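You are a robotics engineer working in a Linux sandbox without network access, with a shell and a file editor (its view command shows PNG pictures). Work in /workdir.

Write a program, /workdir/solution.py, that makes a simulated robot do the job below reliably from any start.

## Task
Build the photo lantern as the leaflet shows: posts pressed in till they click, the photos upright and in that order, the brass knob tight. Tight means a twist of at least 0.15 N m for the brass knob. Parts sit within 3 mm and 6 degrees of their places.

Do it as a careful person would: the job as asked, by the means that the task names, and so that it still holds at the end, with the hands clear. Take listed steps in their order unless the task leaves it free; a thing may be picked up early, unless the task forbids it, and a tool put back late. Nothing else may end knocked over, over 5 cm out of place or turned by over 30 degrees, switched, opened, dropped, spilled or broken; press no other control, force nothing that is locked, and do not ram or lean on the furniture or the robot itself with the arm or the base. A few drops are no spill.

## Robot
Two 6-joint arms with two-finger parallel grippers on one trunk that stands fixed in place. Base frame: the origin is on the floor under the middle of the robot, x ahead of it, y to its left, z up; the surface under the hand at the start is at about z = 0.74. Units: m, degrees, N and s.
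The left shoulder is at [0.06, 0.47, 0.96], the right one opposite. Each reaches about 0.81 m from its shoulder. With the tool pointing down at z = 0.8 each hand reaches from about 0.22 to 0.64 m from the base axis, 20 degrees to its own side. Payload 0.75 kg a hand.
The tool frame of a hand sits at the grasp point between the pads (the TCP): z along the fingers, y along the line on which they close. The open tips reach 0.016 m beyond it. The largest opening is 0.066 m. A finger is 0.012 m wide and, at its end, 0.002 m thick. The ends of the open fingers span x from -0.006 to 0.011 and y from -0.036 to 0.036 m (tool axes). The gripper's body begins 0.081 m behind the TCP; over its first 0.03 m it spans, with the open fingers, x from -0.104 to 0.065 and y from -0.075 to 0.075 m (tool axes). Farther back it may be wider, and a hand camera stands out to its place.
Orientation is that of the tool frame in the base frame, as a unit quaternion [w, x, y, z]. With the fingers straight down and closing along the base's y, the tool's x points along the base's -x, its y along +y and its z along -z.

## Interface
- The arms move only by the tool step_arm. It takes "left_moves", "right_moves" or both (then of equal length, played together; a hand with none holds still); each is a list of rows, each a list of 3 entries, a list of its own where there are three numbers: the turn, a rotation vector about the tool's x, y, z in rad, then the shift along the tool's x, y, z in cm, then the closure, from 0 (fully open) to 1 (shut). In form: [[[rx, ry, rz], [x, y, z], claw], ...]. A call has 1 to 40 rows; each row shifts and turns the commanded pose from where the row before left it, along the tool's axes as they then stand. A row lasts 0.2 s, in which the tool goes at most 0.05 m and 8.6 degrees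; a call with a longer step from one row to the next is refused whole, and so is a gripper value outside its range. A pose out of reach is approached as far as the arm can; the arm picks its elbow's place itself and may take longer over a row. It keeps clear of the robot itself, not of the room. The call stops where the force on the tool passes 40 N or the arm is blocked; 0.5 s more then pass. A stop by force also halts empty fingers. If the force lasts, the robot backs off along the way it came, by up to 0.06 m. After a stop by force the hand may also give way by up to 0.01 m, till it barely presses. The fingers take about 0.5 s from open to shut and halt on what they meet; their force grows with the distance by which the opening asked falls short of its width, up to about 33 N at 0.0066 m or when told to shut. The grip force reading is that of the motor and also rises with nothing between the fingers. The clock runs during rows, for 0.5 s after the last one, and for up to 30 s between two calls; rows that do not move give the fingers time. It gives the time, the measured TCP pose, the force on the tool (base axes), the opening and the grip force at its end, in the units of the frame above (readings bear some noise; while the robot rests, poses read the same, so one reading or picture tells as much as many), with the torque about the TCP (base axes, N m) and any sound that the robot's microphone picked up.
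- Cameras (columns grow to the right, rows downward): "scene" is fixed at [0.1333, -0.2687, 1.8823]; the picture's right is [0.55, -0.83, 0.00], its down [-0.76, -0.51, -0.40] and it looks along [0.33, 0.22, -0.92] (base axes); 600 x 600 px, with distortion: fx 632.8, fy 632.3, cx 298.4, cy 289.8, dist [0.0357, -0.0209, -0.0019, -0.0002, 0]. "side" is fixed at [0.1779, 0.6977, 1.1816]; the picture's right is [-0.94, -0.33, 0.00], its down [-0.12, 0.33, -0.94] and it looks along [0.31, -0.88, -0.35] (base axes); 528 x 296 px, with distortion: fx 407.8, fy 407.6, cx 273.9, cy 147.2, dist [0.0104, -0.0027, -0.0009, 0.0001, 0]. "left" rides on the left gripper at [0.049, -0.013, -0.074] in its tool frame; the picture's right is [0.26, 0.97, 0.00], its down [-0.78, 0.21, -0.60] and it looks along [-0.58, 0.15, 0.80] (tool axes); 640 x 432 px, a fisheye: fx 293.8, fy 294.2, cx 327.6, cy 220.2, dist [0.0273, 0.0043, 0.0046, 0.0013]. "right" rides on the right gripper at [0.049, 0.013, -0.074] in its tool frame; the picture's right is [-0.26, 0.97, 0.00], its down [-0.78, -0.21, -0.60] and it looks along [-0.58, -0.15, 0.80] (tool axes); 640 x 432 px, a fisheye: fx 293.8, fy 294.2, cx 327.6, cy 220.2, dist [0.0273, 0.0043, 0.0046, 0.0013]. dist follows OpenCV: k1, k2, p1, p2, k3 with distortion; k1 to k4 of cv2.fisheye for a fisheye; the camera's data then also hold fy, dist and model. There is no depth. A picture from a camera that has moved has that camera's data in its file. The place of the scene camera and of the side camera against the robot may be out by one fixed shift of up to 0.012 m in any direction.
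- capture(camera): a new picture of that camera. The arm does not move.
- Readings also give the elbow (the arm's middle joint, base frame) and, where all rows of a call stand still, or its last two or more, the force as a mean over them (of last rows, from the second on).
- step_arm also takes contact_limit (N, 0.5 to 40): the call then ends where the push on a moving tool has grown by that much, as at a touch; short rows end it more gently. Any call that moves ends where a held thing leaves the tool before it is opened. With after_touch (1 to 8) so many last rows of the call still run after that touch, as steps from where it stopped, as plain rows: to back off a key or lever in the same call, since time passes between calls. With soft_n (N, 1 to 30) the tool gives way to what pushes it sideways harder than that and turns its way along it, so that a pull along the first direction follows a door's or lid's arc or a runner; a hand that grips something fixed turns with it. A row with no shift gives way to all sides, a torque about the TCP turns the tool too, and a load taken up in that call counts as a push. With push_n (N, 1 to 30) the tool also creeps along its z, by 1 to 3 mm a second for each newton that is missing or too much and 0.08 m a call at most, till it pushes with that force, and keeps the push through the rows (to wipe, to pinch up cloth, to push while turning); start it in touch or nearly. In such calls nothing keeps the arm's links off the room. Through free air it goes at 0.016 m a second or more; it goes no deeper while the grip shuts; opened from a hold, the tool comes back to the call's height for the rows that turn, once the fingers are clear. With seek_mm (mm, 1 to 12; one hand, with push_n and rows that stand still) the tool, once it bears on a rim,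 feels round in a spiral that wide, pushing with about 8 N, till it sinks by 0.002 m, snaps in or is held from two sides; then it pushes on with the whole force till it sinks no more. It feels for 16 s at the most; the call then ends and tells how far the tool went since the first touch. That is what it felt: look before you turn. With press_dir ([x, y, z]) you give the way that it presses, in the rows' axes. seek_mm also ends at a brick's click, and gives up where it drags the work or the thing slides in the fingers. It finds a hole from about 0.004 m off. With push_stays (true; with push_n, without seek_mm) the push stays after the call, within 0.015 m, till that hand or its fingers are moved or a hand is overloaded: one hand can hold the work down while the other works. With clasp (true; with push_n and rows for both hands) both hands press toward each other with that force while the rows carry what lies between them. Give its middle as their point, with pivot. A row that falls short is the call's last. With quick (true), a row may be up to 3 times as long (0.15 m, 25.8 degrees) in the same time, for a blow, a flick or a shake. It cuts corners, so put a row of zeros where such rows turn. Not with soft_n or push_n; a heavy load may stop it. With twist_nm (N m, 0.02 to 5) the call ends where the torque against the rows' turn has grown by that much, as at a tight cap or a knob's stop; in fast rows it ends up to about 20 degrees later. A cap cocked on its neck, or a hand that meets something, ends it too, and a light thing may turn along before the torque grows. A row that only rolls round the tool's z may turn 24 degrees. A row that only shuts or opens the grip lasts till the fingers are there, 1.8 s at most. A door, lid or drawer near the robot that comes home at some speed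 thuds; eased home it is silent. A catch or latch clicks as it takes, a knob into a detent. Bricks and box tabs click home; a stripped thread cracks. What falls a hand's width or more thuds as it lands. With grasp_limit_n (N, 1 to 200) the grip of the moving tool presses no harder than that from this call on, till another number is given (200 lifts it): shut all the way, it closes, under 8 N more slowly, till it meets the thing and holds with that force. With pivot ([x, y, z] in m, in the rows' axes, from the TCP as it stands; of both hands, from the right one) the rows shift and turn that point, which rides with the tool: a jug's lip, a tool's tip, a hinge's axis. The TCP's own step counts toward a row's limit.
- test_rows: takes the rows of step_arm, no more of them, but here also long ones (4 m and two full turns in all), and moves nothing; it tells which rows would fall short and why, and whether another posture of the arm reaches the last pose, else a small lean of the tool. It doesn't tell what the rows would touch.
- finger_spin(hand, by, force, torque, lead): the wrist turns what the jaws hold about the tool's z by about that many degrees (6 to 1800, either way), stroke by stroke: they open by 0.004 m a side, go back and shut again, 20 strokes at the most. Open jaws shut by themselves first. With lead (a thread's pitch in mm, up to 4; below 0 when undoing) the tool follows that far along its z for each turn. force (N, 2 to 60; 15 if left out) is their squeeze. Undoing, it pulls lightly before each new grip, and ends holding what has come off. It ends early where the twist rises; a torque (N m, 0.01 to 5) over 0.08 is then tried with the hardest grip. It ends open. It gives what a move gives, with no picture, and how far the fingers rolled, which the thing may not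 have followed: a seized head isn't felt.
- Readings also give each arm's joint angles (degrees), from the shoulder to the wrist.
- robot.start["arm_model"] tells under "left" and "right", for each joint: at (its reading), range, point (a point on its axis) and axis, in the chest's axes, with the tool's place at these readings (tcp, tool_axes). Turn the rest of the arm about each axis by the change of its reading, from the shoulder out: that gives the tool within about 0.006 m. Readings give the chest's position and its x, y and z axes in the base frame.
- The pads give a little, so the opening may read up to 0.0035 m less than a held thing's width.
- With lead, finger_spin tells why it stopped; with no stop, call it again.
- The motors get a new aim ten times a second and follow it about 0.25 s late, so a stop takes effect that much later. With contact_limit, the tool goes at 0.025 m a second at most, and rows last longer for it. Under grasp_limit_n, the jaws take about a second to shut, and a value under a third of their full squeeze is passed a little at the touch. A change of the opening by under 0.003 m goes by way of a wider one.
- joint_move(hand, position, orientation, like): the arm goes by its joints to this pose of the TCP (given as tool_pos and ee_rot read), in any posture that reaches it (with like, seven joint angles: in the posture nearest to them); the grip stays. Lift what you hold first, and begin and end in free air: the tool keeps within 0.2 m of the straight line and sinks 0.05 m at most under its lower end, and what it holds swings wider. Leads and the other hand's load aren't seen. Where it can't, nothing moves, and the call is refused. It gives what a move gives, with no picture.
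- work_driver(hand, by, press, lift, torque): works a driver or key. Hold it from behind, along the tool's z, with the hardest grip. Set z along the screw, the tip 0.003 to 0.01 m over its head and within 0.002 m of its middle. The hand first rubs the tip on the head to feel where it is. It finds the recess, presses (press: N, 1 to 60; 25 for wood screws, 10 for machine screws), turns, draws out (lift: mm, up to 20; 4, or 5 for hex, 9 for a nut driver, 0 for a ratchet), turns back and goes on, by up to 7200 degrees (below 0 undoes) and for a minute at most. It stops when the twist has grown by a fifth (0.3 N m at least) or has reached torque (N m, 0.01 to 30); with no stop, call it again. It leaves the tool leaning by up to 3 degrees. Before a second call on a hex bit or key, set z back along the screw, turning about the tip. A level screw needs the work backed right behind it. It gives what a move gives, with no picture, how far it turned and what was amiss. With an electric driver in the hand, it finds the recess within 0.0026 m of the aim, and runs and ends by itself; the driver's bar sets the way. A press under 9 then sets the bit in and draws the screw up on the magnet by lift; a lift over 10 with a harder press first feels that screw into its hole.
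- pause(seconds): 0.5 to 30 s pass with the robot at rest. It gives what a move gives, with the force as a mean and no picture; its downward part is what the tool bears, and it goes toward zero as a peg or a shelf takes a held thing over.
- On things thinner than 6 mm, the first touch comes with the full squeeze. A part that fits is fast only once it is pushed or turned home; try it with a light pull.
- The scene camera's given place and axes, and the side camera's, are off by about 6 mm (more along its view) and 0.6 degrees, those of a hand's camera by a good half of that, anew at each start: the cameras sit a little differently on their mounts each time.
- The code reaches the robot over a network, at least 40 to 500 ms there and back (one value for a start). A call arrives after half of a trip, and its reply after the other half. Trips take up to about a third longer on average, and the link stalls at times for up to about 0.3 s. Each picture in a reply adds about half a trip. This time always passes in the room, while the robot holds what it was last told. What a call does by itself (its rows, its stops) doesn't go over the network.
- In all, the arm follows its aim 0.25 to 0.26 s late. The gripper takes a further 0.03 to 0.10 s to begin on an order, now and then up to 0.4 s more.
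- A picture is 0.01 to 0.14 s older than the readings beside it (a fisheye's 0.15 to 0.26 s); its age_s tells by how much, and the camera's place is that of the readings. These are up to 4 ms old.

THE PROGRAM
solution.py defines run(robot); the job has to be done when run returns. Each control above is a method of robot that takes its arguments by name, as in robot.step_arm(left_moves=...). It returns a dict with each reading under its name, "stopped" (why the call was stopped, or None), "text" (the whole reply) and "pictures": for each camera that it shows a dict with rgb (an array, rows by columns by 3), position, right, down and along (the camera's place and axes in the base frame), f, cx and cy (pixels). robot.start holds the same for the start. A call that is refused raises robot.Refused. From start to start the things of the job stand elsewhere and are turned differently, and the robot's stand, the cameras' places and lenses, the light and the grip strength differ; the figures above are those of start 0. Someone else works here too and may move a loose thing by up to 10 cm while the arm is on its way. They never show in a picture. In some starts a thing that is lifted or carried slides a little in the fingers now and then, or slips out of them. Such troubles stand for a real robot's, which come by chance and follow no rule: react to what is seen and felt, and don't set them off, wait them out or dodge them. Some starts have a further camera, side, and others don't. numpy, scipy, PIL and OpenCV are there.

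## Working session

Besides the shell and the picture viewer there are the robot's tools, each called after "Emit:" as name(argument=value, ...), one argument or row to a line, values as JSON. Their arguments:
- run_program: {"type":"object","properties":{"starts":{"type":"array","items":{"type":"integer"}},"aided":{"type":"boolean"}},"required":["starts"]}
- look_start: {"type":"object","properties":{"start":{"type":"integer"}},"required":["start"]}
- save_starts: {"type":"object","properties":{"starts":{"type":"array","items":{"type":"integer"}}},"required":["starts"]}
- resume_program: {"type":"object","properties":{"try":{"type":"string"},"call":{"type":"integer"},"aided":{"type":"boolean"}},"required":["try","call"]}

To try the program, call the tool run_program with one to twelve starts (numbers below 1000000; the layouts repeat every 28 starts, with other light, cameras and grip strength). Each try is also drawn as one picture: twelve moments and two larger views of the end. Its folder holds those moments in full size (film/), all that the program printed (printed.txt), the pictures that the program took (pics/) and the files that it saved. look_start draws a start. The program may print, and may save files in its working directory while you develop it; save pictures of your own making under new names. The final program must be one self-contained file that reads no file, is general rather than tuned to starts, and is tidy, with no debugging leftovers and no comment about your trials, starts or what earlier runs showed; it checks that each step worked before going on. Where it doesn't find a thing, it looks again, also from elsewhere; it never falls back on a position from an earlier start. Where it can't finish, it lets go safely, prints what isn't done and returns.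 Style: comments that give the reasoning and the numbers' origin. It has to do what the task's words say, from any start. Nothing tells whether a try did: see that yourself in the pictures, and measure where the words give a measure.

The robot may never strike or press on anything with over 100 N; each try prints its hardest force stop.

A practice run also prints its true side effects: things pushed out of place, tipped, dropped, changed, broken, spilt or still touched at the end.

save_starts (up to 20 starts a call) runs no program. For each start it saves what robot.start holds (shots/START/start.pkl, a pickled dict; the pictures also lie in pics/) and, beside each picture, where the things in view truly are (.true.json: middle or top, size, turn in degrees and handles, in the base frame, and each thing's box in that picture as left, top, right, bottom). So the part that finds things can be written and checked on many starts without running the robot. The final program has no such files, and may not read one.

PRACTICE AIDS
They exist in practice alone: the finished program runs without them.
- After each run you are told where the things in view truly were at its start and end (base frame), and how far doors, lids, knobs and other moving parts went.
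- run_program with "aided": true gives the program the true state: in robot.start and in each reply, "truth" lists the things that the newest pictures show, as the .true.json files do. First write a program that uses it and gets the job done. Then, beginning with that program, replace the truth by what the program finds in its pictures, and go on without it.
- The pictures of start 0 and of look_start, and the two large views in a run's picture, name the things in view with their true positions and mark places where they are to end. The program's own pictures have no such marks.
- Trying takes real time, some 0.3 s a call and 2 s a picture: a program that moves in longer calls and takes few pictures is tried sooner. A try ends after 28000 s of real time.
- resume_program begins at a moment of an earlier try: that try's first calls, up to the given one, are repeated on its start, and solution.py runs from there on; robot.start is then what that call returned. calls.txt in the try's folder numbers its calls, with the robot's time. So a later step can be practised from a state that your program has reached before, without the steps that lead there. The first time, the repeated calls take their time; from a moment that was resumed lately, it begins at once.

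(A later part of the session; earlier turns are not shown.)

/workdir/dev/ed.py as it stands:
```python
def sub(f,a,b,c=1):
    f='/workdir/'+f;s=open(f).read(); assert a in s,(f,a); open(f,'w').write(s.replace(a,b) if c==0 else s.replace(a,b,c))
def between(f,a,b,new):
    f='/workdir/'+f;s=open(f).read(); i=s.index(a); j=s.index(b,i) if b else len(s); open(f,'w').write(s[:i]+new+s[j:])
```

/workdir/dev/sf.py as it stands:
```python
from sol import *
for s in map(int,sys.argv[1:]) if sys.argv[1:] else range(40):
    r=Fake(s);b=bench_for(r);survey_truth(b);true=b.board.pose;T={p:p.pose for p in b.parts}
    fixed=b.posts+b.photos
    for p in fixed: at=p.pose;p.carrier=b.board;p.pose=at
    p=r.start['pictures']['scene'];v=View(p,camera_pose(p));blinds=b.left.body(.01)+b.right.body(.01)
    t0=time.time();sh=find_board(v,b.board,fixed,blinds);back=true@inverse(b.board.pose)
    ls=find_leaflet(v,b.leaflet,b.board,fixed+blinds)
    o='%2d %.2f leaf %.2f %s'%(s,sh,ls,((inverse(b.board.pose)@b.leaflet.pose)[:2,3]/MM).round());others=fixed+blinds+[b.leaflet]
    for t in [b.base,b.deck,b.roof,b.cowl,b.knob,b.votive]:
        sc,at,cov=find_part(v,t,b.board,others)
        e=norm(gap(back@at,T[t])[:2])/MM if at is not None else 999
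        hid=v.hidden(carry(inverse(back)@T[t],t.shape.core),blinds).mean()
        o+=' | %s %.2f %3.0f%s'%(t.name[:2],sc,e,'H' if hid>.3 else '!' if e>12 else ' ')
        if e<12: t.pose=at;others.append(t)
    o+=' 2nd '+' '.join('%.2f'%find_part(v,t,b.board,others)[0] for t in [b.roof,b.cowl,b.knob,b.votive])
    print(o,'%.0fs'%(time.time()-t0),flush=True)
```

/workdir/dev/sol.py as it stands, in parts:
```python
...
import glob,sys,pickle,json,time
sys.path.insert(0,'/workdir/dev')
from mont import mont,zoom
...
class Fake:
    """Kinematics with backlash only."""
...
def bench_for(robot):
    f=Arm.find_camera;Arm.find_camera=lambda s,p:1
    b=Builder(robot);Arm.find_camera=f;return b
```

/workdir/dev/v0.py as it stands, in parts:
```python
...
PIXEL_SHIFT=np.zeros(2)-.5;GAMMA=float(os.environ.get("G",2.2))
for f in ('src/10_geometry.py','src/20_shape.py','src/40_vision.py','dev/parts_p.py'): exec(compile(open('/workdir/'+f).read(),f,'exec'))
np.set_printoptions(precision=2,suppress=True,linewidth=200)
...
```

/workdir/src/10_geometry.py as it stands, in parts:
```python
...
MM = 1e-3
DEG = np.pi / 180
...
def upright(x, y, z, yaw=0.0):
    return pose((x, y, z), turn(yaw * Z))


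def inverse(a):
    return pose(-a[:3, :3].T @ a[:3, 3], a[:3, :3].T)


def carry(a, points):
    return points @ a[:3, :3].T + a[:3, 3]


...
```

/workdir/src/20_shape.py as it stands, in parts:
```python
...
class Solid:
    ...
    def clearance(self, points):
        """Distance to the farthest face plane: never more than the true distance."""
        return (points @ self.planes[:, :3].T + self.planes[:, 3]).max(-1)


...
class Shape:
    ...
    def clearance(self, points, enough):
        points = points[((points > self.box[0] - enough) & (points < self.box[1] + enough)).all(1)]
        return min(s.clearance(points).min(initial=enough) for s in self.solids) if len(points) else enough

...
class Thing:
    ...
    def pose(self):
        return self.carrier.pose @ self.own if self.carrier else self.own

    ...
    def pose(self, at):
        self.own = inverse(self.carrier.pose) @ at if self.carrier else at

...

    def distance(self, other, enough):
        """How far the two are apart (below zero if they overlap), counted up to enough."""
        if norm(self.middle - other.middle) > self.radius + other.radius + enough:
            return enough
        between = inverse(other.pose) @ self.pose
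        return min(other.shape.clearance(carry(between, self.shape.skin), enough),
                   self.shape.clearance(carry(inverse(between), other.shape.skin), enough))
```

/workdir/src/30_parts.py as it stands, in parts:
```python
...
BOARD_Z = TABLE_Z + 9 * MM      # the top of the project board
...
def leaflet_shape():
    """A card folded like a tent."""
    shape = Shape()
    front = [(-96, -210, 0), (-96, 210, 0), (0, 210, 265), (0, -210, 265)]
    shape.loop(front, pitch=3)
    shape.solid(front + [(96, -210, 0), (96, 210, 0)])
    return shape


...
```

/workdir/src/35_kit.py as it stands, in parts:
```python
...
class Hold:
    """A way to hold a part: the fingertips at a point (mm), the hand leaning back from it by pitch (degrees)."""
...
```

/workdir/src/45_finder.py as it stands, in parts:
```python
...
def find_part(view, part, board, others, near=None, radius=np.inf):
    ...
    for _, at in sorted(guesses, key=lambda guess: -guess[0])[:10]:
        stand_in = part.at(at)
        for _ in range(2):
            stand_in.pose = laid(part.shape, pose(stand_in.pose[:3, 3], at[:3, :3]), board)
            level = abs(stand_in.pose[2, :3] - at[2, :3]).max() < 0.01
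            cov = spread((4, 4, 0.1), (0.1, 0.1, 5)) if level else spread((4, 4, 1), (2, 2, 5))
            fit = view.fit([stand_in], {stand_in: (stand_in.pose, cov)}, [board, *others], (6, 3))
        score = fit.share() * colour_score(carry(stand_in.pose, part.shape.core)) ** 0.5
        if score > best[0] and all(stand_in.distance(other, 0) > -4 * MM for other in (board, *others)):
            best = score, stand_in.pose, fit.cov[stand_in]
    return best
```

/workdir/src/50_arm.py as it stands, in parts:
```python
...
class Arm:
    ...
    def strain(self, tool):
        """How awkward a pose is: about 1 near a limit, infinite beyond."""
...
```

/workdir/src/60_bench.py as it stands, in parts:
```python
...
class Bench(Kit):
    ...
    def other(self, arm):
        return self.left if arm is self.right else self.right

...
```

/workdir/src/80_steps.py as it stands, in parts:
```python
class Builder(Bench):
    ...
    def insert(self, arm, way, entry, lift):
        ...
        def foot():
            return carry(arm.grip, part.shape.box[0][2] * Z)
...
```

View /workdir/tmp/a.png

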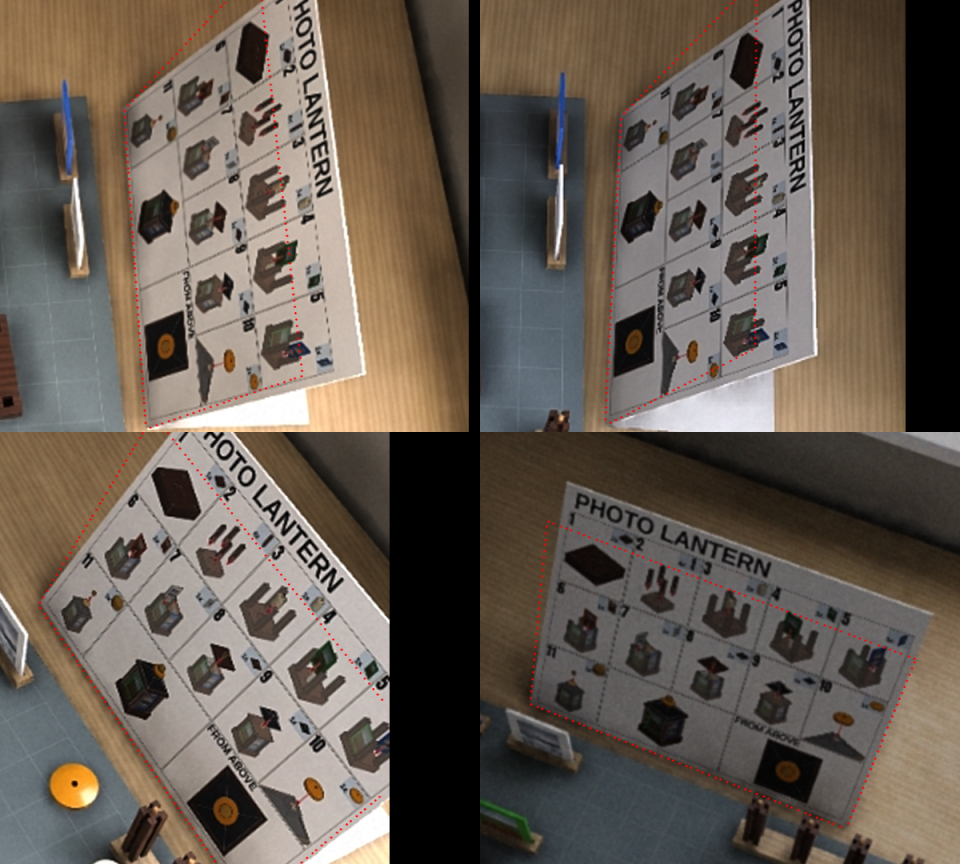

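```bash
cd /workdir && export OMP_NUM_THREADS=1 && python3 - <<'E'
import sys;sys.path.insert(0,'/workdir/dev')
from ed import *
sub('src/30_parts.py','"""A card folded like a tent."""','"""A card that leans back on a foot."""')
sub('src/30_parts.py','[(-96, -210, 0), (-96, 210, 0), (0, 210, 265), (0, -210, 265)]','[(-95, -210, 2), (-95, 210, 2), (93, 210, 265), (93, -210, 265)]')
sub('src/45_finder.py','''        if score > best[0] and all(stand_in.distance(other, 0) > -4 * MM for other in (board, *others)):''','''        if score > best[0] and not any(stand_in.overlaps(other) for other in (board, *others)):''')
sub('src/20_shape.py','''    def distance(self''','''    def overlaps(self, other):
        return other.shape.clearance(carry(inverse(other.pose) @ self.pose, self.shape.core), 0) < 0

    def distance(self''')
E
cat > dev/map.py <<'E'
from sol import *
r=Fake(4);b=bench_for(r)
holds=[h for h in b.photos[0].holds if h.pitch<=45]
def photo(B,k):
    at=B@upright(0,0,0,k*90*DEG)@pose((.045,0,.03+.123))
    return min(h.cost+b.left.strain(at@w@h.tool) for h in holds for w in b.photos[0].turns)
for yaw in (-20,-10,0,10):
    print('yaw',yaw)
    for x in (.42,.40,.38,.36,.34,.32):
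        print(x,' | '.join('%4.1f %3.1f'%(max(photo(upright(x,y,BOARD_Z,yaw*DEG),k) for k in range(4)),b.right.strain(upright(x,y,BOARD_Z+.208,55*DEG)@Hold((0,0,4),0).tool)) for y in (.04,.02,0,-.02,-.04,-.06,-.08,-.1)))
E
python3 dev/map.py & python3 dev/sf.py 1 2 6 7 10 14 18 20 21 24 35 39; wait
```

```text
yaw -20
0.42  1.0 inf |  1.3 inf |  2.8 inf |  inf inf |  inf inf |  inf 0.6 |  inf 0.1 |  inf 0.0
0.4  0.7 inf |  0.9 inf |  1.2 inf |  1.8 inf |  inf 0.7 |  inf 0.1 |  inf 0.0 |  inf 0.0
0.38  0.4 inf |  0.6 inf |  0.8 inf |  1.1 inf |  1.7 0.2 |  inf 0.0 |  inf 0.0 |  inf 0.0
0.36  0.3 inf |  0.4 inf |  0.6 inf |  0.8 0.4 |  1.1 0.0 |  1.7 0.0 |  inf 0.0 |  inf 0.0
0.34  0.2 inf |  0.3 inf |  0.4 0.6 |  0.6 0.1 |  0.8 0.0 |  1.1 0.0 |  1.7 0.0 |  inf 0.0
0.32  0.1 inf |  0.2 inf |  0.3 0.2 |  0.4 0.0 |  0.6 0.0 |  0.8 0.0 |  1.1 0.0 |  2.7 0.0
yaw -10
0.42  0.6 inf |  0.7 inf |  0.9 inf |  1.2 inf |  2.5 inf |  inf 0.6 |  inf 0.1 |  inf 0.0
0.4  0.4 inf |  0.6 inf |  0.7 inf |  0.9 inf |  1.4 0.7 |  inf 0.1 |  inf 0.0 |  inf 0.0
0.38  0.3 inf |  0.4 inf |  0.6 inf |  0.8 inf |  1.2 0.2 |  3.5 0.0 |  inf 0.0 |  inf 0.0
0.36  0.2 inf |  0.3 inf |  0.5 inf |  0.7 0.4 |  1.0 0.0 |  2.5 0.0 |  inf 0.0 |  inf 0.0
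0.34  0.1 inf |  0.2 inf |  0.4 0.6 |  0.6 0.1 |  0.9 0.0 |  1.5 0.0 |  inf 0.0 |  inf 0.0
0.32  0.1 inf |  0.2 inf |  0.3 0.2 |  0.6 0.0 |  0.8 0.0 |  1.3 0.0 |  inf 0.0 |  inf 0.0
yaw 0
0.42  0.6 inf |  0.8 inf |  1.3 inf |  inf inf |  inf inf |  inf 0.6 |  inf 0.1 |  inf 0.0
0.4  0.5 inf |  0.7 inf |  1.0 inf |  2.6 inf |  inf 0.7 |  inf 0.1 |  inf 0.0 |  inf 0.0
0.38  0.4 inf |  0.6 inf |  0.9 inf |  1.5 inf |  inf 0.2 |  inf 0.0 |  inf 0.0 |  inf 0.0
0.36  0.3 inf |  0.5 inf |  0.8 inf |  1.3 0.4 |  inf 0.0 |  inf 0.0 |  inf 0.0 |  inf 0.0
0.34  0.2 inf |  0.4 inf |  0.7 0.6 |  1.1 0.1 |  3.7 0.0 |  inf 0.0 |  inf 0.0 |  inf 0.0
0.32  0.2 inf |  0.3 inf |  0.6 0.2 |  1.0 0.0 |  1.8 0.0 |  inf 0.0 |  inf 0.0 |  inf 0.0
yaw 10
0.42  1.0 inf |  1.7 inf |  inf inf |  inf inf |  inf inf |  inf 0.6 |  inf 0.1 |  inf 0.0
0.4  0.8 inf |  1.3 inf |  inf inf |  inf inf |  inf 0.7 |  inf 0.1 |  inf 0.0 |  inf 0.0
0.38  0.7 inf |  1.1 inf |  inf inf |  inf inf |  inf 0.2 |  inf 0.0 |  inf 0.0 |  inf 0.0
0.36  0.5 inf |  0.9 inf |  1.6 inf |  inf 0.4 |  inf 0.0 |  inf 0.0 |  inf 0.0 |  inf 0.0
0.34  0.4 inf |  0.8 inf |  1.4 0.6 |  inf 0.1 |  inf 0.0 |  inf 0.0 |  inf 0.0 |  inf 0.0
0.32  0.3 inf |  0.6 inf |  1.2 0.2 |  inf 0.0 |  inf 0.0 |  inf 0.0 |  inf 0.0 |  inf 0.0
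 1 0.40 leaf 0.58 [303. -87.] | ba 0.56   1  | de 0.56   1  | ro 0.57   1  | co 0.62   3  | kn 0.34   2  | vo 0.61   3  2nd 0.22 0.14 0.13 0.23 11s
 2 0.41 leaf 0.49 [319. -14.] | ba 0.69   1  | de 0.59   1  | ro 0.63   2  | co 0.55   1  | kn 0.40   3  | vo 0.59   1  2nd 0.17 0.21 0.13 0.26 10s
 6 0.28 leaf 0.48 [299.  64.] | ba 0.63   1  | de 0.56   1  | ro 0.59   1  | co 0.41   2  | kn 0.34   1  | vo 0.60   0  2nd 0.18 0.14 0.13 0.31 10s
 7 0.39 leaf 0.52 [271. 115.] | ba 0.65   0H | de 0.52   1  | ro 0.60   1  | co 0.21 291H | kn 0.33   2  | vo 0.35   1H 2nd 0.17 0.16 0.11 0.21 9s
10 0.33 leaf 0.52 [ 272. -110.] | ba 0.64   0  | de 0.25   1H | ro 0.54   1  | co 0.55   1  | kn 0.39   2  | vo 0.65   1  2nd 0.15 0.14 0.13 0.19 10s
14 0.41 leaf 0.46 [292.  64.] | ba 0.67   1  | de 0.54   1H | ro 0.59   0  | co 0.57   0  | kn 0.44   1  | vo 0.37   4  2nd 0.09 0.14 0.00 0.24 10s
18 0.41 leaf 0.58 [294.  67.] | ba 0.59   0  | de 0.59   0  | ro 0.60   1  | co 0.46   1  | kn 0.33   1  | vo 0.60   1  2nd 0.12 0.19 0.10 0.29 12s
20 0.39 leaf 0.50 [ 299. -172.] | ba 0.61   0  | de 0.55   0  | ro 0.56   1  | co 0.57   0  | kn 0.43   1  | vo 0.63   0  2nd 0.14 0.18 0.12 0.29 10s
21 0.37 leaf 0.55 [270.  18.] | ba 0.55   2H | de 0.36   0H | ro 0.57   1  | co 0.16  32H | kn 0.15 485H | vo 0.56   1  2nd 0.15 0.16 0.15 0.22 12s
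24 0.37 leaf 0.57 [304. -31.] | ba 0.67   0  | de 0.43   1H | ro 0.57   0  | co 0.47   1  | kn 0.38   2  | vo 0.56   0  2nd 0.10 0.17 0.14 0.23 11s
35 0.37 leaf 0.47 [271. 115.] | ba 0.67   0  | de 0.58   1  | ro 0.62   0  | co 0.62   0  | kn 0.37   2  | vo 0.53   0  2nd 0.13 0.17 0.14 0.21 13s
39 0.42 leaf 0.57 [306. -24.] | ba 0.65   1  | de 0.59   1  | ro 0.59   2  | co 0.51   1  | kn 0.33   3  | vo 0.60   1  2nd 0.08 0.21 0.15 0.20 11s
```

```bash
cd /workdir && ls -la . src dev && wc -l src/* dev/*.py && cat build.py
```

```text
.:
total 128
drwxr-xr-x  9 agent agent  4096 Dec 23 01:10 .
drwxr-xr-x 22 root  root   4096 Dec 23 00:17 ..
-rw-r--r--  1 agent agent   357 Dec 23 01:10 build.py
drwxr-xr-x  2 agent agent  4096 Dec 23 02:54 dev
drwxr-xr-x  2 agent agent  4096 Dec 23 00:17 pics
drwxr-xr-x 21 agent agent  4096 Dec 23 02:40 runs
drwxr-xr-x 42 agent agent  4096 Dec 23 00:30 shots
-rw-r--r--  1 agent agent 86526 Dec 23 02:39 solution.py
drwxr-xr-x  2 agent agent  4096 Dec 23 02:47 src
drwxr-xr-x  3 agent agent  4096 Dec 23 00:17 start0
drwxr-xr-x  2 agent agent  4096 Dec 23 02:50 tmp

dev:
total 136
drwxr-xr-x 2 agent agent 4096 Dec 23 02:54 .
drwxr-xr-x 9 agent agent 4096 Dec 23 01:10 ..
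-rw-r--r-- 1 agent agent  932 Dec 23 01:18 an1.py
-rw-r--r-- 1 agent agent  894 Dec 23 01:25 an2.py
-rw-r--r-- 1 agent agent 3690 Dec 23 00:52 ba.py
-rw-r--r-- 1 agent agent 1936 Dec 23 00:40 bot1.py
-rw-r--r-- 1 agent agent 2240 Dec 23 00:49 calf.py
-rw-r--r-- 1 agent agent  898 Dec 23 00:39 cam0.py
-rw-r--r-- 1 agent agent  239 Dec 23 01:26 dry.py
-rw-r--r-- 1 agent agent  287 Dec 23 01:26 ed.py
-rw-r--r-- 1 agent agent  895 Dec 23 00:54 errm.py
-rw-r--r-- 1 agent agent 4007 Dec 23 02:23 hook.py
-rw-r--r-- 1 agent agent 1266 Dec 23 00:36 kin0.py
-rw-r--r-- 1 agent agent 3132 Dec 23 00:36 l0.py
-rw-r--r-- 1 agent agent  717 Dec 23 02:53 lf.py
-rw-r--r-- 1 agent agent 1866 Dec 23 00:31 lib0.py
-rw-r--r-- 1 agent agent 2307 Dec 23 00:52 loc.py
-rw-r--r-- 1 agent agent  569 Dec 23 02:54 map.py
-rw-r--r-- 1 agent agent 1343 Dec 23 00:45 mont.py
-rw-r--r-- 1 agent agent 4636 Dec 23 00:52 parts_p.py
-rw-r--r-- 1 agent agent 1172 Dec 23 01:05 plot.py
-rw-r--r-- 1 agent agent 1150 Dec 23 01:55 resume.py
-rw-r--r-- 1 agent agent  831 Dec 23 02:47 sb.py
-rw-r--r-- 1 agent agent 2128 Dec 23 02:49 sc.py
-rw-r--r-- 1 agent agent 1174 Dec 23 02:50 sf.py
-rw-r--r-- 1 agent agent 2701 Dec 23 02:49 sol.py
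-rw-r--r-- 1 agent agent  608 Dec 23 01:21 sw.py
-rw-r--r-- 1 agent agent  965 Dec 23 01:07 t1.py
-rw-r--r-- 1 agent agent  499 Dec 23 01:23 t2.py
-rw-r--r-- 1 agent agent  401 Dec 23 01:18 t3.py
-rw-r--r-- 1 agent agent  574 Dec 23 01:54 tk.py
-rw-r--r-- 1 agent agent  391 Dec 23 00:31 tr.py
-rw-r--r-- 1 agent agent 1013 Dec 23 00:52 v0.py

src:
total 88
drwxr-xr-x 2 agent agent  4096 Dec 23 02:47 .
drwxr-xr-x 9 agent agent  4096 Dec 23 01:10 ..
-rw-r--r-- 1 agent agent  2034 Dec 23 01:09 10_geometry.py
-rw-r--r-- 1 agent agent  7322 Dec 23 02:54 20_shape.py
-rw-r--r-- 1 agent agent  6096 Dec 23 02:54 30_parts.py
-rw-r--r-- 1 agent agent  4269 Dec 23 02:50 35_kit.py
-rw-r--r-- 1 agent agent 16310 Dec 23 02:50 40_vision.py
-rw-r--r-- 1 agent agent  7256 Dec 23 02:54 45_finder.py
-rw-r--r-- 1 agent agent 11962 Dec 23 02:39 50_arm.py
-rw-r--r-- 1 agent agent  6940 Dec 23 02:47 60_bench.py
-rw-r--r-- 1 agent agent  5531 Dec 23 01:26 80_steps.py
    86 src/10_geometry.py
   163 src/20_shape.py
   178 src/30_parts.py
    64 src/35_kit.py
   296 src/40_vision.py
   138 src/45_finder.py
   234 src/50_arm.py
   139 src/60_bench.py
   123 src/80_steps.py
    18 dev/an1.py
    18 dev/an2.py
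    49 dev/ba.py
    36 dev/bot1.py
    36 dev/calf.py
    18 dev/cam0.py
     6 dev/dry.py
     4 dev/ed.py
    17 dev/errm.py
   113 dev/hook.py
    22 dev/kin0.py
    59 dev/l0.py
    10 dev/lf.py
    37 dev/lib0.py
    38 dev/loc.py
    10 dev/map.py
    23 dev/mont.py
    64 dev/parts_p.py
    16 dev/plot.py
    24 dev/resume.py
    14 dev/sb.py
    33 dev/sc.py
    17 dev/sf.py
    45 dev/sol.py
    12 dev/sw.py
    17 dev/t1.py
     8 dev/t2.py
     6 dev/t3.py
     8 dev/tk.py
    10 dev/tr.py
    16 dev/v0.py
  2225 total
import glob,sys
s=''.join(open(f).read() for f in sorted(glob.glob('/workdir/src/*.py')))
mode=sys.argv[1] if len(sys.argv)>1 else 'final'
if mode!='final':
    s+='\n\nAIDED = %s\n'%(mode=='aided')+open('/workdir/dev/hook.py').read()+''.join(open(f).read() for f in sys.argv[2:])
open('/workdir/solution.py','w').write(s)
print(len(s.split('\n')),'lines')
```

```bash
cd /workdir && cat src/10_geometry.py src/20_shape.py src/30_parts.py src/35_kit.py
```

```text
import functools
import itertools

import cv2
import numpy as np
from scipy.spatial import ConvexHull, cKDTree
from scipy.spatial.transform import Rotation

MM = 1e-3
DEG = np.pi / 180
X, Y, Z = np.eye(3)


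# ---------------------------------------------------------------------------
# Rigid motions. Poses are 4 x 4 matrices; a small change of a pose is six
# numbers: a shift and a turn about the pose's own origin, in the outer axes.
# ---------------------------------------------------------------------------

def turn(vector):
    """The rotation matrix of a rotation vector."""
    return cv2.Rodrigues(np.asarray(vector, float))[0]


def turn_vector(matrix):
    return Rotation.from_matrix(matrix).as_rotvec()


def pose(place=(0, 0, 0), axes=np.eye(3)):
    out = np.eye(4)
    out[:3, :3], out[:3, 3] = axes, place
    return out


def upright(x, y, z, yaw=0.0):
    return pose((x, y, z), turn(yaw * Z))


def inverse(a):
    return pose(-a[:3, :3].T @ a[:3, 3], a[:3, :3].T)


def carry(a, points):
    return points @ a[:3, :3].T + a[:3, 3]


def nudged(a, change):
    return pose(a[:3, 3] + change[:3], turn(change[3:]) @ a[:3, :3])


def shifted(a, shift):
    return pose(a[:3, 3] + shift, a[:3, :3])


def gap(a, b):
    """The change that takes pose b to pose a."""
    return np.r_[a[:3, 3] - b[:3, 3], turn_vector(a[:3, :3] @ b[:3, :3].T)]


def yaw_of(a):
    return np.arctan2(a[1, 0] - a[0, 1], a[0, 0] + a[1, 1])


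def tilt_of(a):
    return np.arccos(np.clip(a[2, 2], -1, 1))


def wrap(angle, period=2 * np.pi):
    return (angle + period / 2) % period - period / 2


def norm(v):
    return np.linalg.norm(v, axis=-1)


def spread(mm, degrees):
    """A pose covariance from standard deviations (one number, or one an axis)."""
    return np.diag(np.r_[np.ones(3) * mm * MM, np.ones(3) * degrees * DEG] ** 2)


def both(axes):
    """Turns the shift and the turn of a change into other axes."""
    return np.kron(np.eye(2), axes)


def turned_cov(cov, axes):
    return both(axes) @ cov @ both(axes).T


# ---------------------------------------------------------------------------
# Shapes: the edges that a thing shows in a picture, and convex solids that
# hide edges and that the hands have to keep clear of. Built in millimetres.
# ---------------------------------------------------------------------------

STEP, LINE, HOLE = 0, 1, 2  # any change of colour; a pale printed line; a rim that is dark inside


class Solid:
    def __init__(self, corners):
        self.corners = np.asarray(corners, float)
        hull = ConvexHull(self.corners)
        self.planes = np.unique(hull.equations.round(6), axis=0)
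        self.middle = (self.corners.min(0) + self.corners.max(0)) / 2
        self.radius = norm(self.corners - self.middle).max()
        ends = self.corners[np.c_[hull.simplices.ravel(), np.roll(hull.simplices, 1, 1).ravel()]]
        self.skin = np.concatenate([np.linspace(a, b, int(norm(b - a) / (8 * MM)) + 2) for a, b in ends])

    def hides(self, eye, points, margin):
        """Which of the lines of sight from eye to points pass through the solid, grown by margin."""
        outside = self.planes[:, :3] @ eye + self.planes[:, 3] - margin
        rate = (points - eye) @ self.planes[:, :3].T + 1e-12
        cross = -outside / rate
        enter = np.where(rate < 0, cross, 0).max(1)
        leave = np.where(rate > 0, cross, 1).min(1)
        return np.maximum(enter, 0) < np.minimum(leave, 1)

    def clearance(self, points):
        """Distance to the farthest face plane: never more than the true distance."""
        return (points @ self.planes[:, :3].T + self.planes[:, 3]).max(-1)


def square(half, z, x=0.0, y=0.0, half_y=None):
    a, b = half, half if half_y is None else half_y
    return [(x - a, y - b, z), (x + a, y - b, z), (x + a, y + b, z), (x - a, y + b, z)]


def ring(radius, z, x=0.0, y=0.0, sides=24):
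    a = np.arange(sides) * 2 * np.pi / sides
    return list(np.c_[x + radius * np.cos(a), y + radius * np.sin(a), np.full(sides, z)])


class Shape:
    def __init__(self):
        # A row of edges: point (3), direction (3), length stood for, kind, number of the edge.
        self.edges = np.zeros((0, 9))
        self.cones = []
        self.solids = []

    def _edge(self, points, directions, length, kind):
        number = self.edges[-1, 8] + 1 if len(self.edges) else 0
        rest = np.tile([length * MM, kind, number], (len(points), 1))
        self.edges = np.r_[self.edges, np.c_[points * MM, directions, rest]]

    def line(self, a, b, kind=STEP, pitch=1.0):
        a, b = np.array(a, float), np.array(b, float)
        length = norm(b - a)
        n = max(2, round(length / pitch))
        share = (np.arange(n)[:, None] + 0.5) / n
        self._edge(a + share * (b - a), np.tile((b - a) / length, (n, 1)), length / n, kind)

    def loop(self, corners, kind=STEP, pitch=1.0):
        for a, b in zip(corners, corners[1:] + corners[:1]):
            self.line(a, b, kind, pitch)

    def circle(self, radius, z, x=0.0, y=0.0, kind=STEP):
        n = max(16, round(2 * np.pi * radius))
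        points = np.array(ring(radius, z, x, y, n))
        self._edge(points, np.cross(Z, points - (x, y, z)) / radius, 2 * np.pi * radius / n, kind)

    def solid(self, corners):
        self.solids.append(Solid(np.array(corners) * MM))

    def block(self, foot, top, pitch=1.0):
        """A solid between two outlines, with all its edges."""
        self.loop(foot, pitch=pitch)
        self.loop(top, pitch=pitch)
        for a, b in zip(foot, top):
            self.line(a, b, pitch=pitch)
        self.solid(foot + top)

    def cone(self, r0, z0, r1, z1):
        """A round piece on the z axis. Its outline depends on where it is seen from."""
        self.cones.append(np.array([r0, z0, r1, z1]) * MM)
        self.solid(ring(r0, z0) + ring(r1, z1))

    def skin(self):
        """Points all over the solids, thinned out to one in 4 mm; corners come first."""
        points = np.concatenate([s.corners for s in self.solids] + [s.skin for s in self.solids])
        return points[np.unique(np.floor(points / (4 * MM)), axis=0, return_index=True)[1]]

    def box(self):
        return self.skin.min(0), self.skin.max(0)

    def core(self):
        """Points well inside: from whichever side, their pixels show the thing's colour."""
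        low, high = self.box
        points = np.random.default_rng(0).uniform(low, high, (4000, 3))
        depth = -np.min([s.clearance(points) for s in self.solids], 0)
        return points[depth > min(0.4 * depth.max(), 3 * MM)][:40]

    def clearance(self, points, enough):
        points = points[((points > self.box[0] - enough) & (points < self.box[1] + enough)).all(1)]
        return min(s.clearance(points).min(initial=enough) for s in self.solids) if len(points) else enough

    def seen_from(self, eye):
        """All edge rows, with the outlines of the round pieces for this eye."""
        rows = [self.edges]
        x, y, z = eye
        for r0, z0, r1, z1 in self.cones:
            ratio = (r0 + (r1 - r0) * (z - z0) / (z1 - z0)) / (np.hypot(x, y) + 1e-9)
            for side in (-1, 1) if abs(ratio) < 1 else ():
                angle = np.arctan2(y, x) + side * np.arccos(ratio)
                out = np.array([np.cos(angle), np.sin(angle), 0])
                a, b = r0 * out + z0 * Z, r1 * out + z1 * Z
                n = max(1, round(norm(b - a) / MM))
                rest = np.r_[(b - a) / norm(b - a), norm(b - a) / n, STEP, 5000 + side]
                rows.append(np.c_[a + (np.arange(n)[:, None] + 0.5) / n * (b - a), np.tile(rest, (n, 1))])
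        return np.concatenate(rows)


class Thing:
    """A shape at a pose, with the covariance of that pose. It may ride on another thing, its carrier."""

    def __init__(self, name, shape, at, cov=None, margin=-0.3 * MM):
        self.name, self.shape, self.own, self.cov, self.carrier = name, shape, at, cov, None
        self.margin = margin  # below zero, so that a solid doesn't hide the edges on its own skin

    @property
    def pose(self):
        return self.carrier.pose @ self.own if self.carrier else self.own

    @pose.setter
    def pose(self, at):
        self.own = inverse(self.carrier.pose) @ at if self.carrier else at

    @property
    def middle(self):
        return carry(self.pose, sum(self.shape.box) / 2)

    @property
    def radius(self):
        return norm(self.shape.box[1] - self.shape.box[0]) / 2

    def at(self, other_pose, margin=None):
        """A stand-in for this thing at another pose."""
        return Thing(self.name, self.shape, other_pose, self.cov, self.margin if margin is None else margin)

    def overlaps(self, other):
        return other.shape.clearance(carry(inverse(other.pose) @ self.pose, self.shape.core), 0) < 0

    def distance(self, other, enough):
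        """How far the two are apart (below zero if they overlap), counted up to enough."""
        if norm(self.middle - other.middle) > self.radius + other.radius + enough:
            return enough
        between = inverse(other.pose) @ self.pose
        return min(other.shape.clearance(carry(between, self.shape.skin), enough),
                   self.shape.clearance(carry(inverse(between), other.shape.skin), enough))


# ---------------------------------------------------------------------------
# The kit and the hand. Sizes are in millimetres, measured in close-up pictures.
# A part's origin lies under its middle, on the face that it rests on when built in.
# ---------------------------------------------------------------------------

TABLE_Z = 0.74                  # m, as the task says
BOARD_Z = TABLE_Z + 9 * MM      # the top of the project board
BOARD_HALF = (174.3, 349.5)
RACK_PLACES = [(135, y, 13.8) for y in (-125, -185, -245, -305)]
STAND_PLACES = [(x, y, 0) for x in (25.2, 140.2) for y in (150, 275)]

CORNER = 45         # from the lantern's axis to a post's, along either side
BASE_TOP = 30
RECESS_FLOOR = 25
TENON = 13          # a post's square foot
POST_TOP = 102
PEG_TOP = 111
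DECK_TOP = 10
BLOCK_TOP = 43
STUD_TOP = 62
ROOF_TOP = 34
COWL_TOP = 12


def board_shape():
    shape = Shape()
    shape.loop(square(BOARD_HALF[0], 0, half_y=BOARD_HALF[1]), pitch=2)
    for x in range(-150, 151, 50):
        shape.line((x, -325, 0), (x, 325, 0), LINE, 2)
    for y in range(-325, 326, 50):
        shape.line((-150, y, 0), (150, y, 0), LINE, 2)
    shape.block(square(16, 0, 135, -215, 110), square(16, 13.7, 135, -215, 110))
    for x, y, _ in STAND_PLACES:
        shape.block(square(11, 0, x, y, 46), square(11, 13.7, x, y, 46))
    return shape


def leaflet_shape():
    """A card that leans back on a foot."""
    shape = Shape()
    front = [(-95, -210, 2), (-95, 210, 2), (93, 210, 265), (93, -210, 265)]
    shape.loop(front, pitch=3)
    shape.solid(front + [(96, -210, 0), (96, 210, 0)])
    return shape


def base_shape():
    shape = Shape()
    shape.block(square(60, 0), square(60, BASE_TOP))
    for x, y, _ in square(CORNER, 0):
        shape.loop(square(6, BASE_TOP, x, y), HOLE)
    shape.circle(21, BASE_TOP)
    return shape


def post_shape():
    shape = Shape()
    half, groove, core = 9.9, 2.7, 5.4
    outline = []
    for quarter in range(4):
        axes = turn(quarter * 90 * DEG * Z)
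        outline += [axes @ (x, y, 0) for x, y in
                    ((half, -groove), (core, -groove), (core, groove), (half, groove), (half, half))]
        shape.solid([axes @ corner for corner in itertools.product((groove, half), (groove, half), (0, POST_TOP))])
        for foot in (outline[-5], outline[-2], outline[-1]):
            shape.line(foot, foot + POST_TOP * Z)
    shape.solid(square(core, 0) + square(core, POST_TOP))
    shape.loop(outline)
    shape.loop([corner + POST_TOP * Z for corner in outline])
    shape.cone(3, POST_TOP, 3, 108)
    shape.cone(3, 108, 1.9, PEG_TOP)
    shape.circle(1.9, PEG_TOP)
    shape.block(square(5.6, 0.3 - TENON), square(5.6, 0))
    return shape


def photo_shape():
    shape = Shape()
    shape.block(square(2, 0, half_y=39), square(2, 100, half_y=39))
    for x in (-2, 2):  # the picture is printed on both faces
        shape.loop([(x, -26.4, 12.4), (x, 26.4, 12.4), (x, 26.4, 87.6), (x, -26.4, 87.6)])
    return shape


def votive_shape():
    shape = Shape()
    shape.cone(19.9, 0, 19.9, 47.5)
    shape.circle(19.9, 0)
    shape.circle(19.9, 47.5)
    shape.cone(2, 47, 3.8, 53)
    shape.cone(3.8, 53, 0.8, 66)
    return shape


def deck_shape():
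    shape = Shape()
    shape.block(square(60, 0), square(60, DECK_TOP - 0.3))
    for x, y, _ in square(CORNER, 0):
        shape.circle(3.5, DECK_TOP - 0.3, x, y, HOLE)
    shape.block(square(10, DECK_TOP), square(10, 41))
    shape.solid(square(10, 41) + square(8.7, BLOCK_TOP))
    shape.loop(square(8.7, BLOCK_TOP))
    shape.cone(2.9, BLOCK_TOP, 2.9, STUD_TOP)
    shape.circle(2.9, STUD_TOP)
    return shape


def roof_shape():
    shape = Shape()
    shape.block(square(52, 0), square(52, 3))
    shape.block(square(19, 22), square(19, ROOF_TOP))
    for a, b in zip(square(52, 3), square(19, 22)):
        shape.line(a, b)
    shape.solid(square(52, 3) + square(19, 22))
    shape.loop(square(10.6, ROOF_TOP), HOLE)
    return shape


def cowl_shape():
    shape = Shape()
    shape.cone(25.9, 0, 25.9, 7.9)
    shape.cone(25.9, 7.9, 3.3, COWL_TOP)
    shape.circle(25.9, 0)
    shape.circle(25.9, 7.9)
    shape.circle(3.3, COWL_TOP, kind=HOLE)
    return shape


def knob_shape():
    shape = Shape()
    shape.cone(12.5, 0, 12.5, 14.7)
    shape.cone(12.5, 14.7, 9, 18)
    shape.cone(9, 18, 3, 21)
    shape.circle(12.5, 0)
    shape.circle(12.5, 14.7)
    return shape


def finger_shape(side):
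    """In the tool's axes, with y counted from the finger's tip outward."""
    def points(*rows):
        return [(x, side * y, z) for x, y, z in rows]

    shape = Shape()
    near, far, back = (9, 0, 16), (-1, 0, 16), (9, 1.5, 16)
    near_root, far_root, back_root = (19.2, 6.1, -38.5), (-25.2, 6.5, -53), (19.6, 24.4, -37)
    window = (3.7, 1.6, 1.9), (-16, 6.8, -55)
    for edge in ((near, far), (near, near_root), (far, far_root), (back, back_root), window):
        shape.line(*points(*edge))
    shape.solid(points(near, far, back, (-1, 1.5, 16), near_root, far_root, back_root, (-25.2, 26, -53),
                       (-22, 8, -60), (20, 8, -60), (20, 28, -60)))
    knuckle = ((20, -38), (26, -42), (28.5, -47), (27.5, -53), (21, -59))
    shape.solid(points(*[(x, y, z) for x, z in knuckle for y in (7, 13 - z / 4)]))
    shape.solid(points(*itertools.product((-34, 21), (7.5, 28), (-54, -85))))
    return shape


def palm_shape():
    """The gripper's body, its camera, the bracket opposite and the wrist, within the task's bounds."""
    shape = Shape()
    shape.solid(square(32, -81, half_y=75) + square(32, -111, half_y=75))
    shape.solid(square(17, -66, 49, 0, 28) + square(17, -104, 49, 0, 28))
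    shape.solid(square(36, -88, -68, 0, 28) + square(36, -150, -68, 0, 28))
    shape.solid(ring(42, -111, sides=8) + ring(42, -240, sides=8))
    return shape


def link_shape():
    """The upper arm or the forearm, along z."""
    shape = Shape()
    shape.solid(ring(48, -40, sides=6) + ring(48, 330, sides=6))
    return shape


FINGERS = {side: finger_shape(side) for side in (-1, 1)}
PALM, LINK = palm_shape(), link_shape()


DOWN = np.diag([-1.0, 1, -1])  # the tool's axes with the fingers straight down
TIP = np.array([4, 0, 16]) * MM  # between the fingers' ends, which are what touches a part
LYING = spread((0.3, 0.3, 0.03), (0.03, 0.03, 0.2))  # what a part that lies flat may have stirred between two looks
STANDING = spread((0.2, 0.2, 0.05), 0.15)            # the same for one that stands loose in a hole or slot

# Each part's tones less the board's (see tones), and how much they vary, from pictures under many lights.
WALNUT = (-0.6, 0.5, -0.07), (0.35, 0.13, 0.04)
TONES = {"base": WALNUT, "deck": WALNUT, "post": ((-0.95, 0.52, -0.06), (0.4, 0.13, 0.04)),
         "roof": ((-0.7, 0.03, -0.055), (0.3, 0.08, 0.025)), "votive": ((0.35, 0.18, 0.0), (0.3, 0.11, 0.04)),
         "cowl": ((0.2, 0.85, 0.19), (0.3, 0.4, 0.11)), "knob": ((-0.05, 0.83, 0.18), (0.4, 0.3, 0.07)),
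         "green photo": ((-0.36, 0.28, 0.3), (0.3, 0.25, 0.17)), "blue photo": ((-0.3, -0.35, -0.06), (0.3, 0.3, 0.04)),
         "orange photo": ((-0.35, 0.85, -0.01), (0.3, 0.35, 0.05)), "white photo": ((0.1, 0.12, -0.02), (0.3, 0.08, 0.025))}


class Hold:
    """A way to hold a part: the fingertips at a point (mm), the hand leaning back from it by pitch (degrees)."""

    def __init__(self, point, pitch, cost=0.0, heading=0):
        axes = turn(heading * DEG * Z) @ turn(-pitch * DEG * Y) @ DOWN
        self.tool = pose(np.array(point) * MM, axes) @ pose(-TIP)
        self.pitch, self.cost = pitch, cost


class Part(Thing):
    def __init__(self, name, shape, width, ways, holds, stir=LYING):
        """width: between the fingers (mm). ways: in how many ways round the part looks the same."""
        super().__init__(name, shape, np.eye(4), spread(1, 1))
        self.width, self.holds, self.stir, self.tone = width * MM, holds, stir, TONES[name]
        self.turns = [upright(0, 0, 0, i * 2 * np.pi / ways) for i in range(ways)]
        self.lost = True     # not seen yet, or no longer seen where it was
        self.seat = None  # its pose against the base, once it is built in

    def lies(self):
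        """Its axes for all the ways in which it may lie loose, in steps of 7.5 degrees."""
        return [turn(yaw * DEG * Z) for yaw in np.arange(0, 360 / len(self.turns) if len(self.turns) <= 4 else 1, 7.5)]


def low_hold(lowest, pitch, x=0.0, y=0.0, cost=0.0):
    """A hold in which the lower corner of the 10 mm wide fingertip is at this height."""
    return Hold((x, y, lowest + 5 * abs(np.sin(pitch * DEG))), pitch, cost)


class Kit:
    def __init__(self):
        self.board = Thing("board", board_shape(), np.eye(4))
        self.leaflet = Thing("leaflet", leaflet_shape(), np.eye(4))
        # The base is wider than the hand opens: one finger goes into its recess, the other outside.
        self.base = Part("base", base_shape(), 39, 4,
                         [low_hold(RECESS_FLOOR + 0.5, p, 2, y, p / 100) for p in (10, 20, 30, 40) for y in (-40.5, 40.5)])
        # A hand that leans by about 30 degrees sees the foot of the post that it holds.
        holds, shape = [Hold((0, 0, 72), p, ((p - 27) / 15) ** 2) for p in range(20, 55, 5)], post_shape()
        self.posts = [Part("post", shape, 20, 4, holds, STANDING) for _ in RACK_PLACES]
        self.votive = Part("votive", votive_shape(), 40, 24, [low_hold(38, p, cost=p / 40) for p in (0, 7, 14, 25, 35, 45)])
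        holds = [Hold((0, -aside, 88), p, (p / 50) ** 2 + aside / 12, 90) for p in range(10, 70, 5) for aside in (0, 12, 24)]
        shape = photo_shape()
        self.photos = [Part(colour + " photo", shape, 4, 2, holds, STANDING)
                       for colour in ("green", "blue", "orange", "white")]  # in the leaflet's order
        self.deck = Part("deck", deck_shape(), 20, 4, [Hold((0, 0, 27), p, p / 60) for p in range(0, 50, 10)])
        self.roof = Part("roof", roof_shape(), 38, 4, [low_hold(24, p, cost=p / 60) for p in range(0, 50, 10)])
        self.cowl = Part("cowl", cowl_shape(), 50.5, 24, [low_hold(1.5, p, cost=p / 60) for p in range(0, 55, 10)])
        self.knob = Part("knob", knob_shape(), 25, 24, [low_hold(4, p, cost=p / 60) for p in range(0, 55, 10)])
        self.parts = [self.base, *self.posts, self.votive, *self.photos, self.deck, self.roof, self.cowl, self.knob]
```

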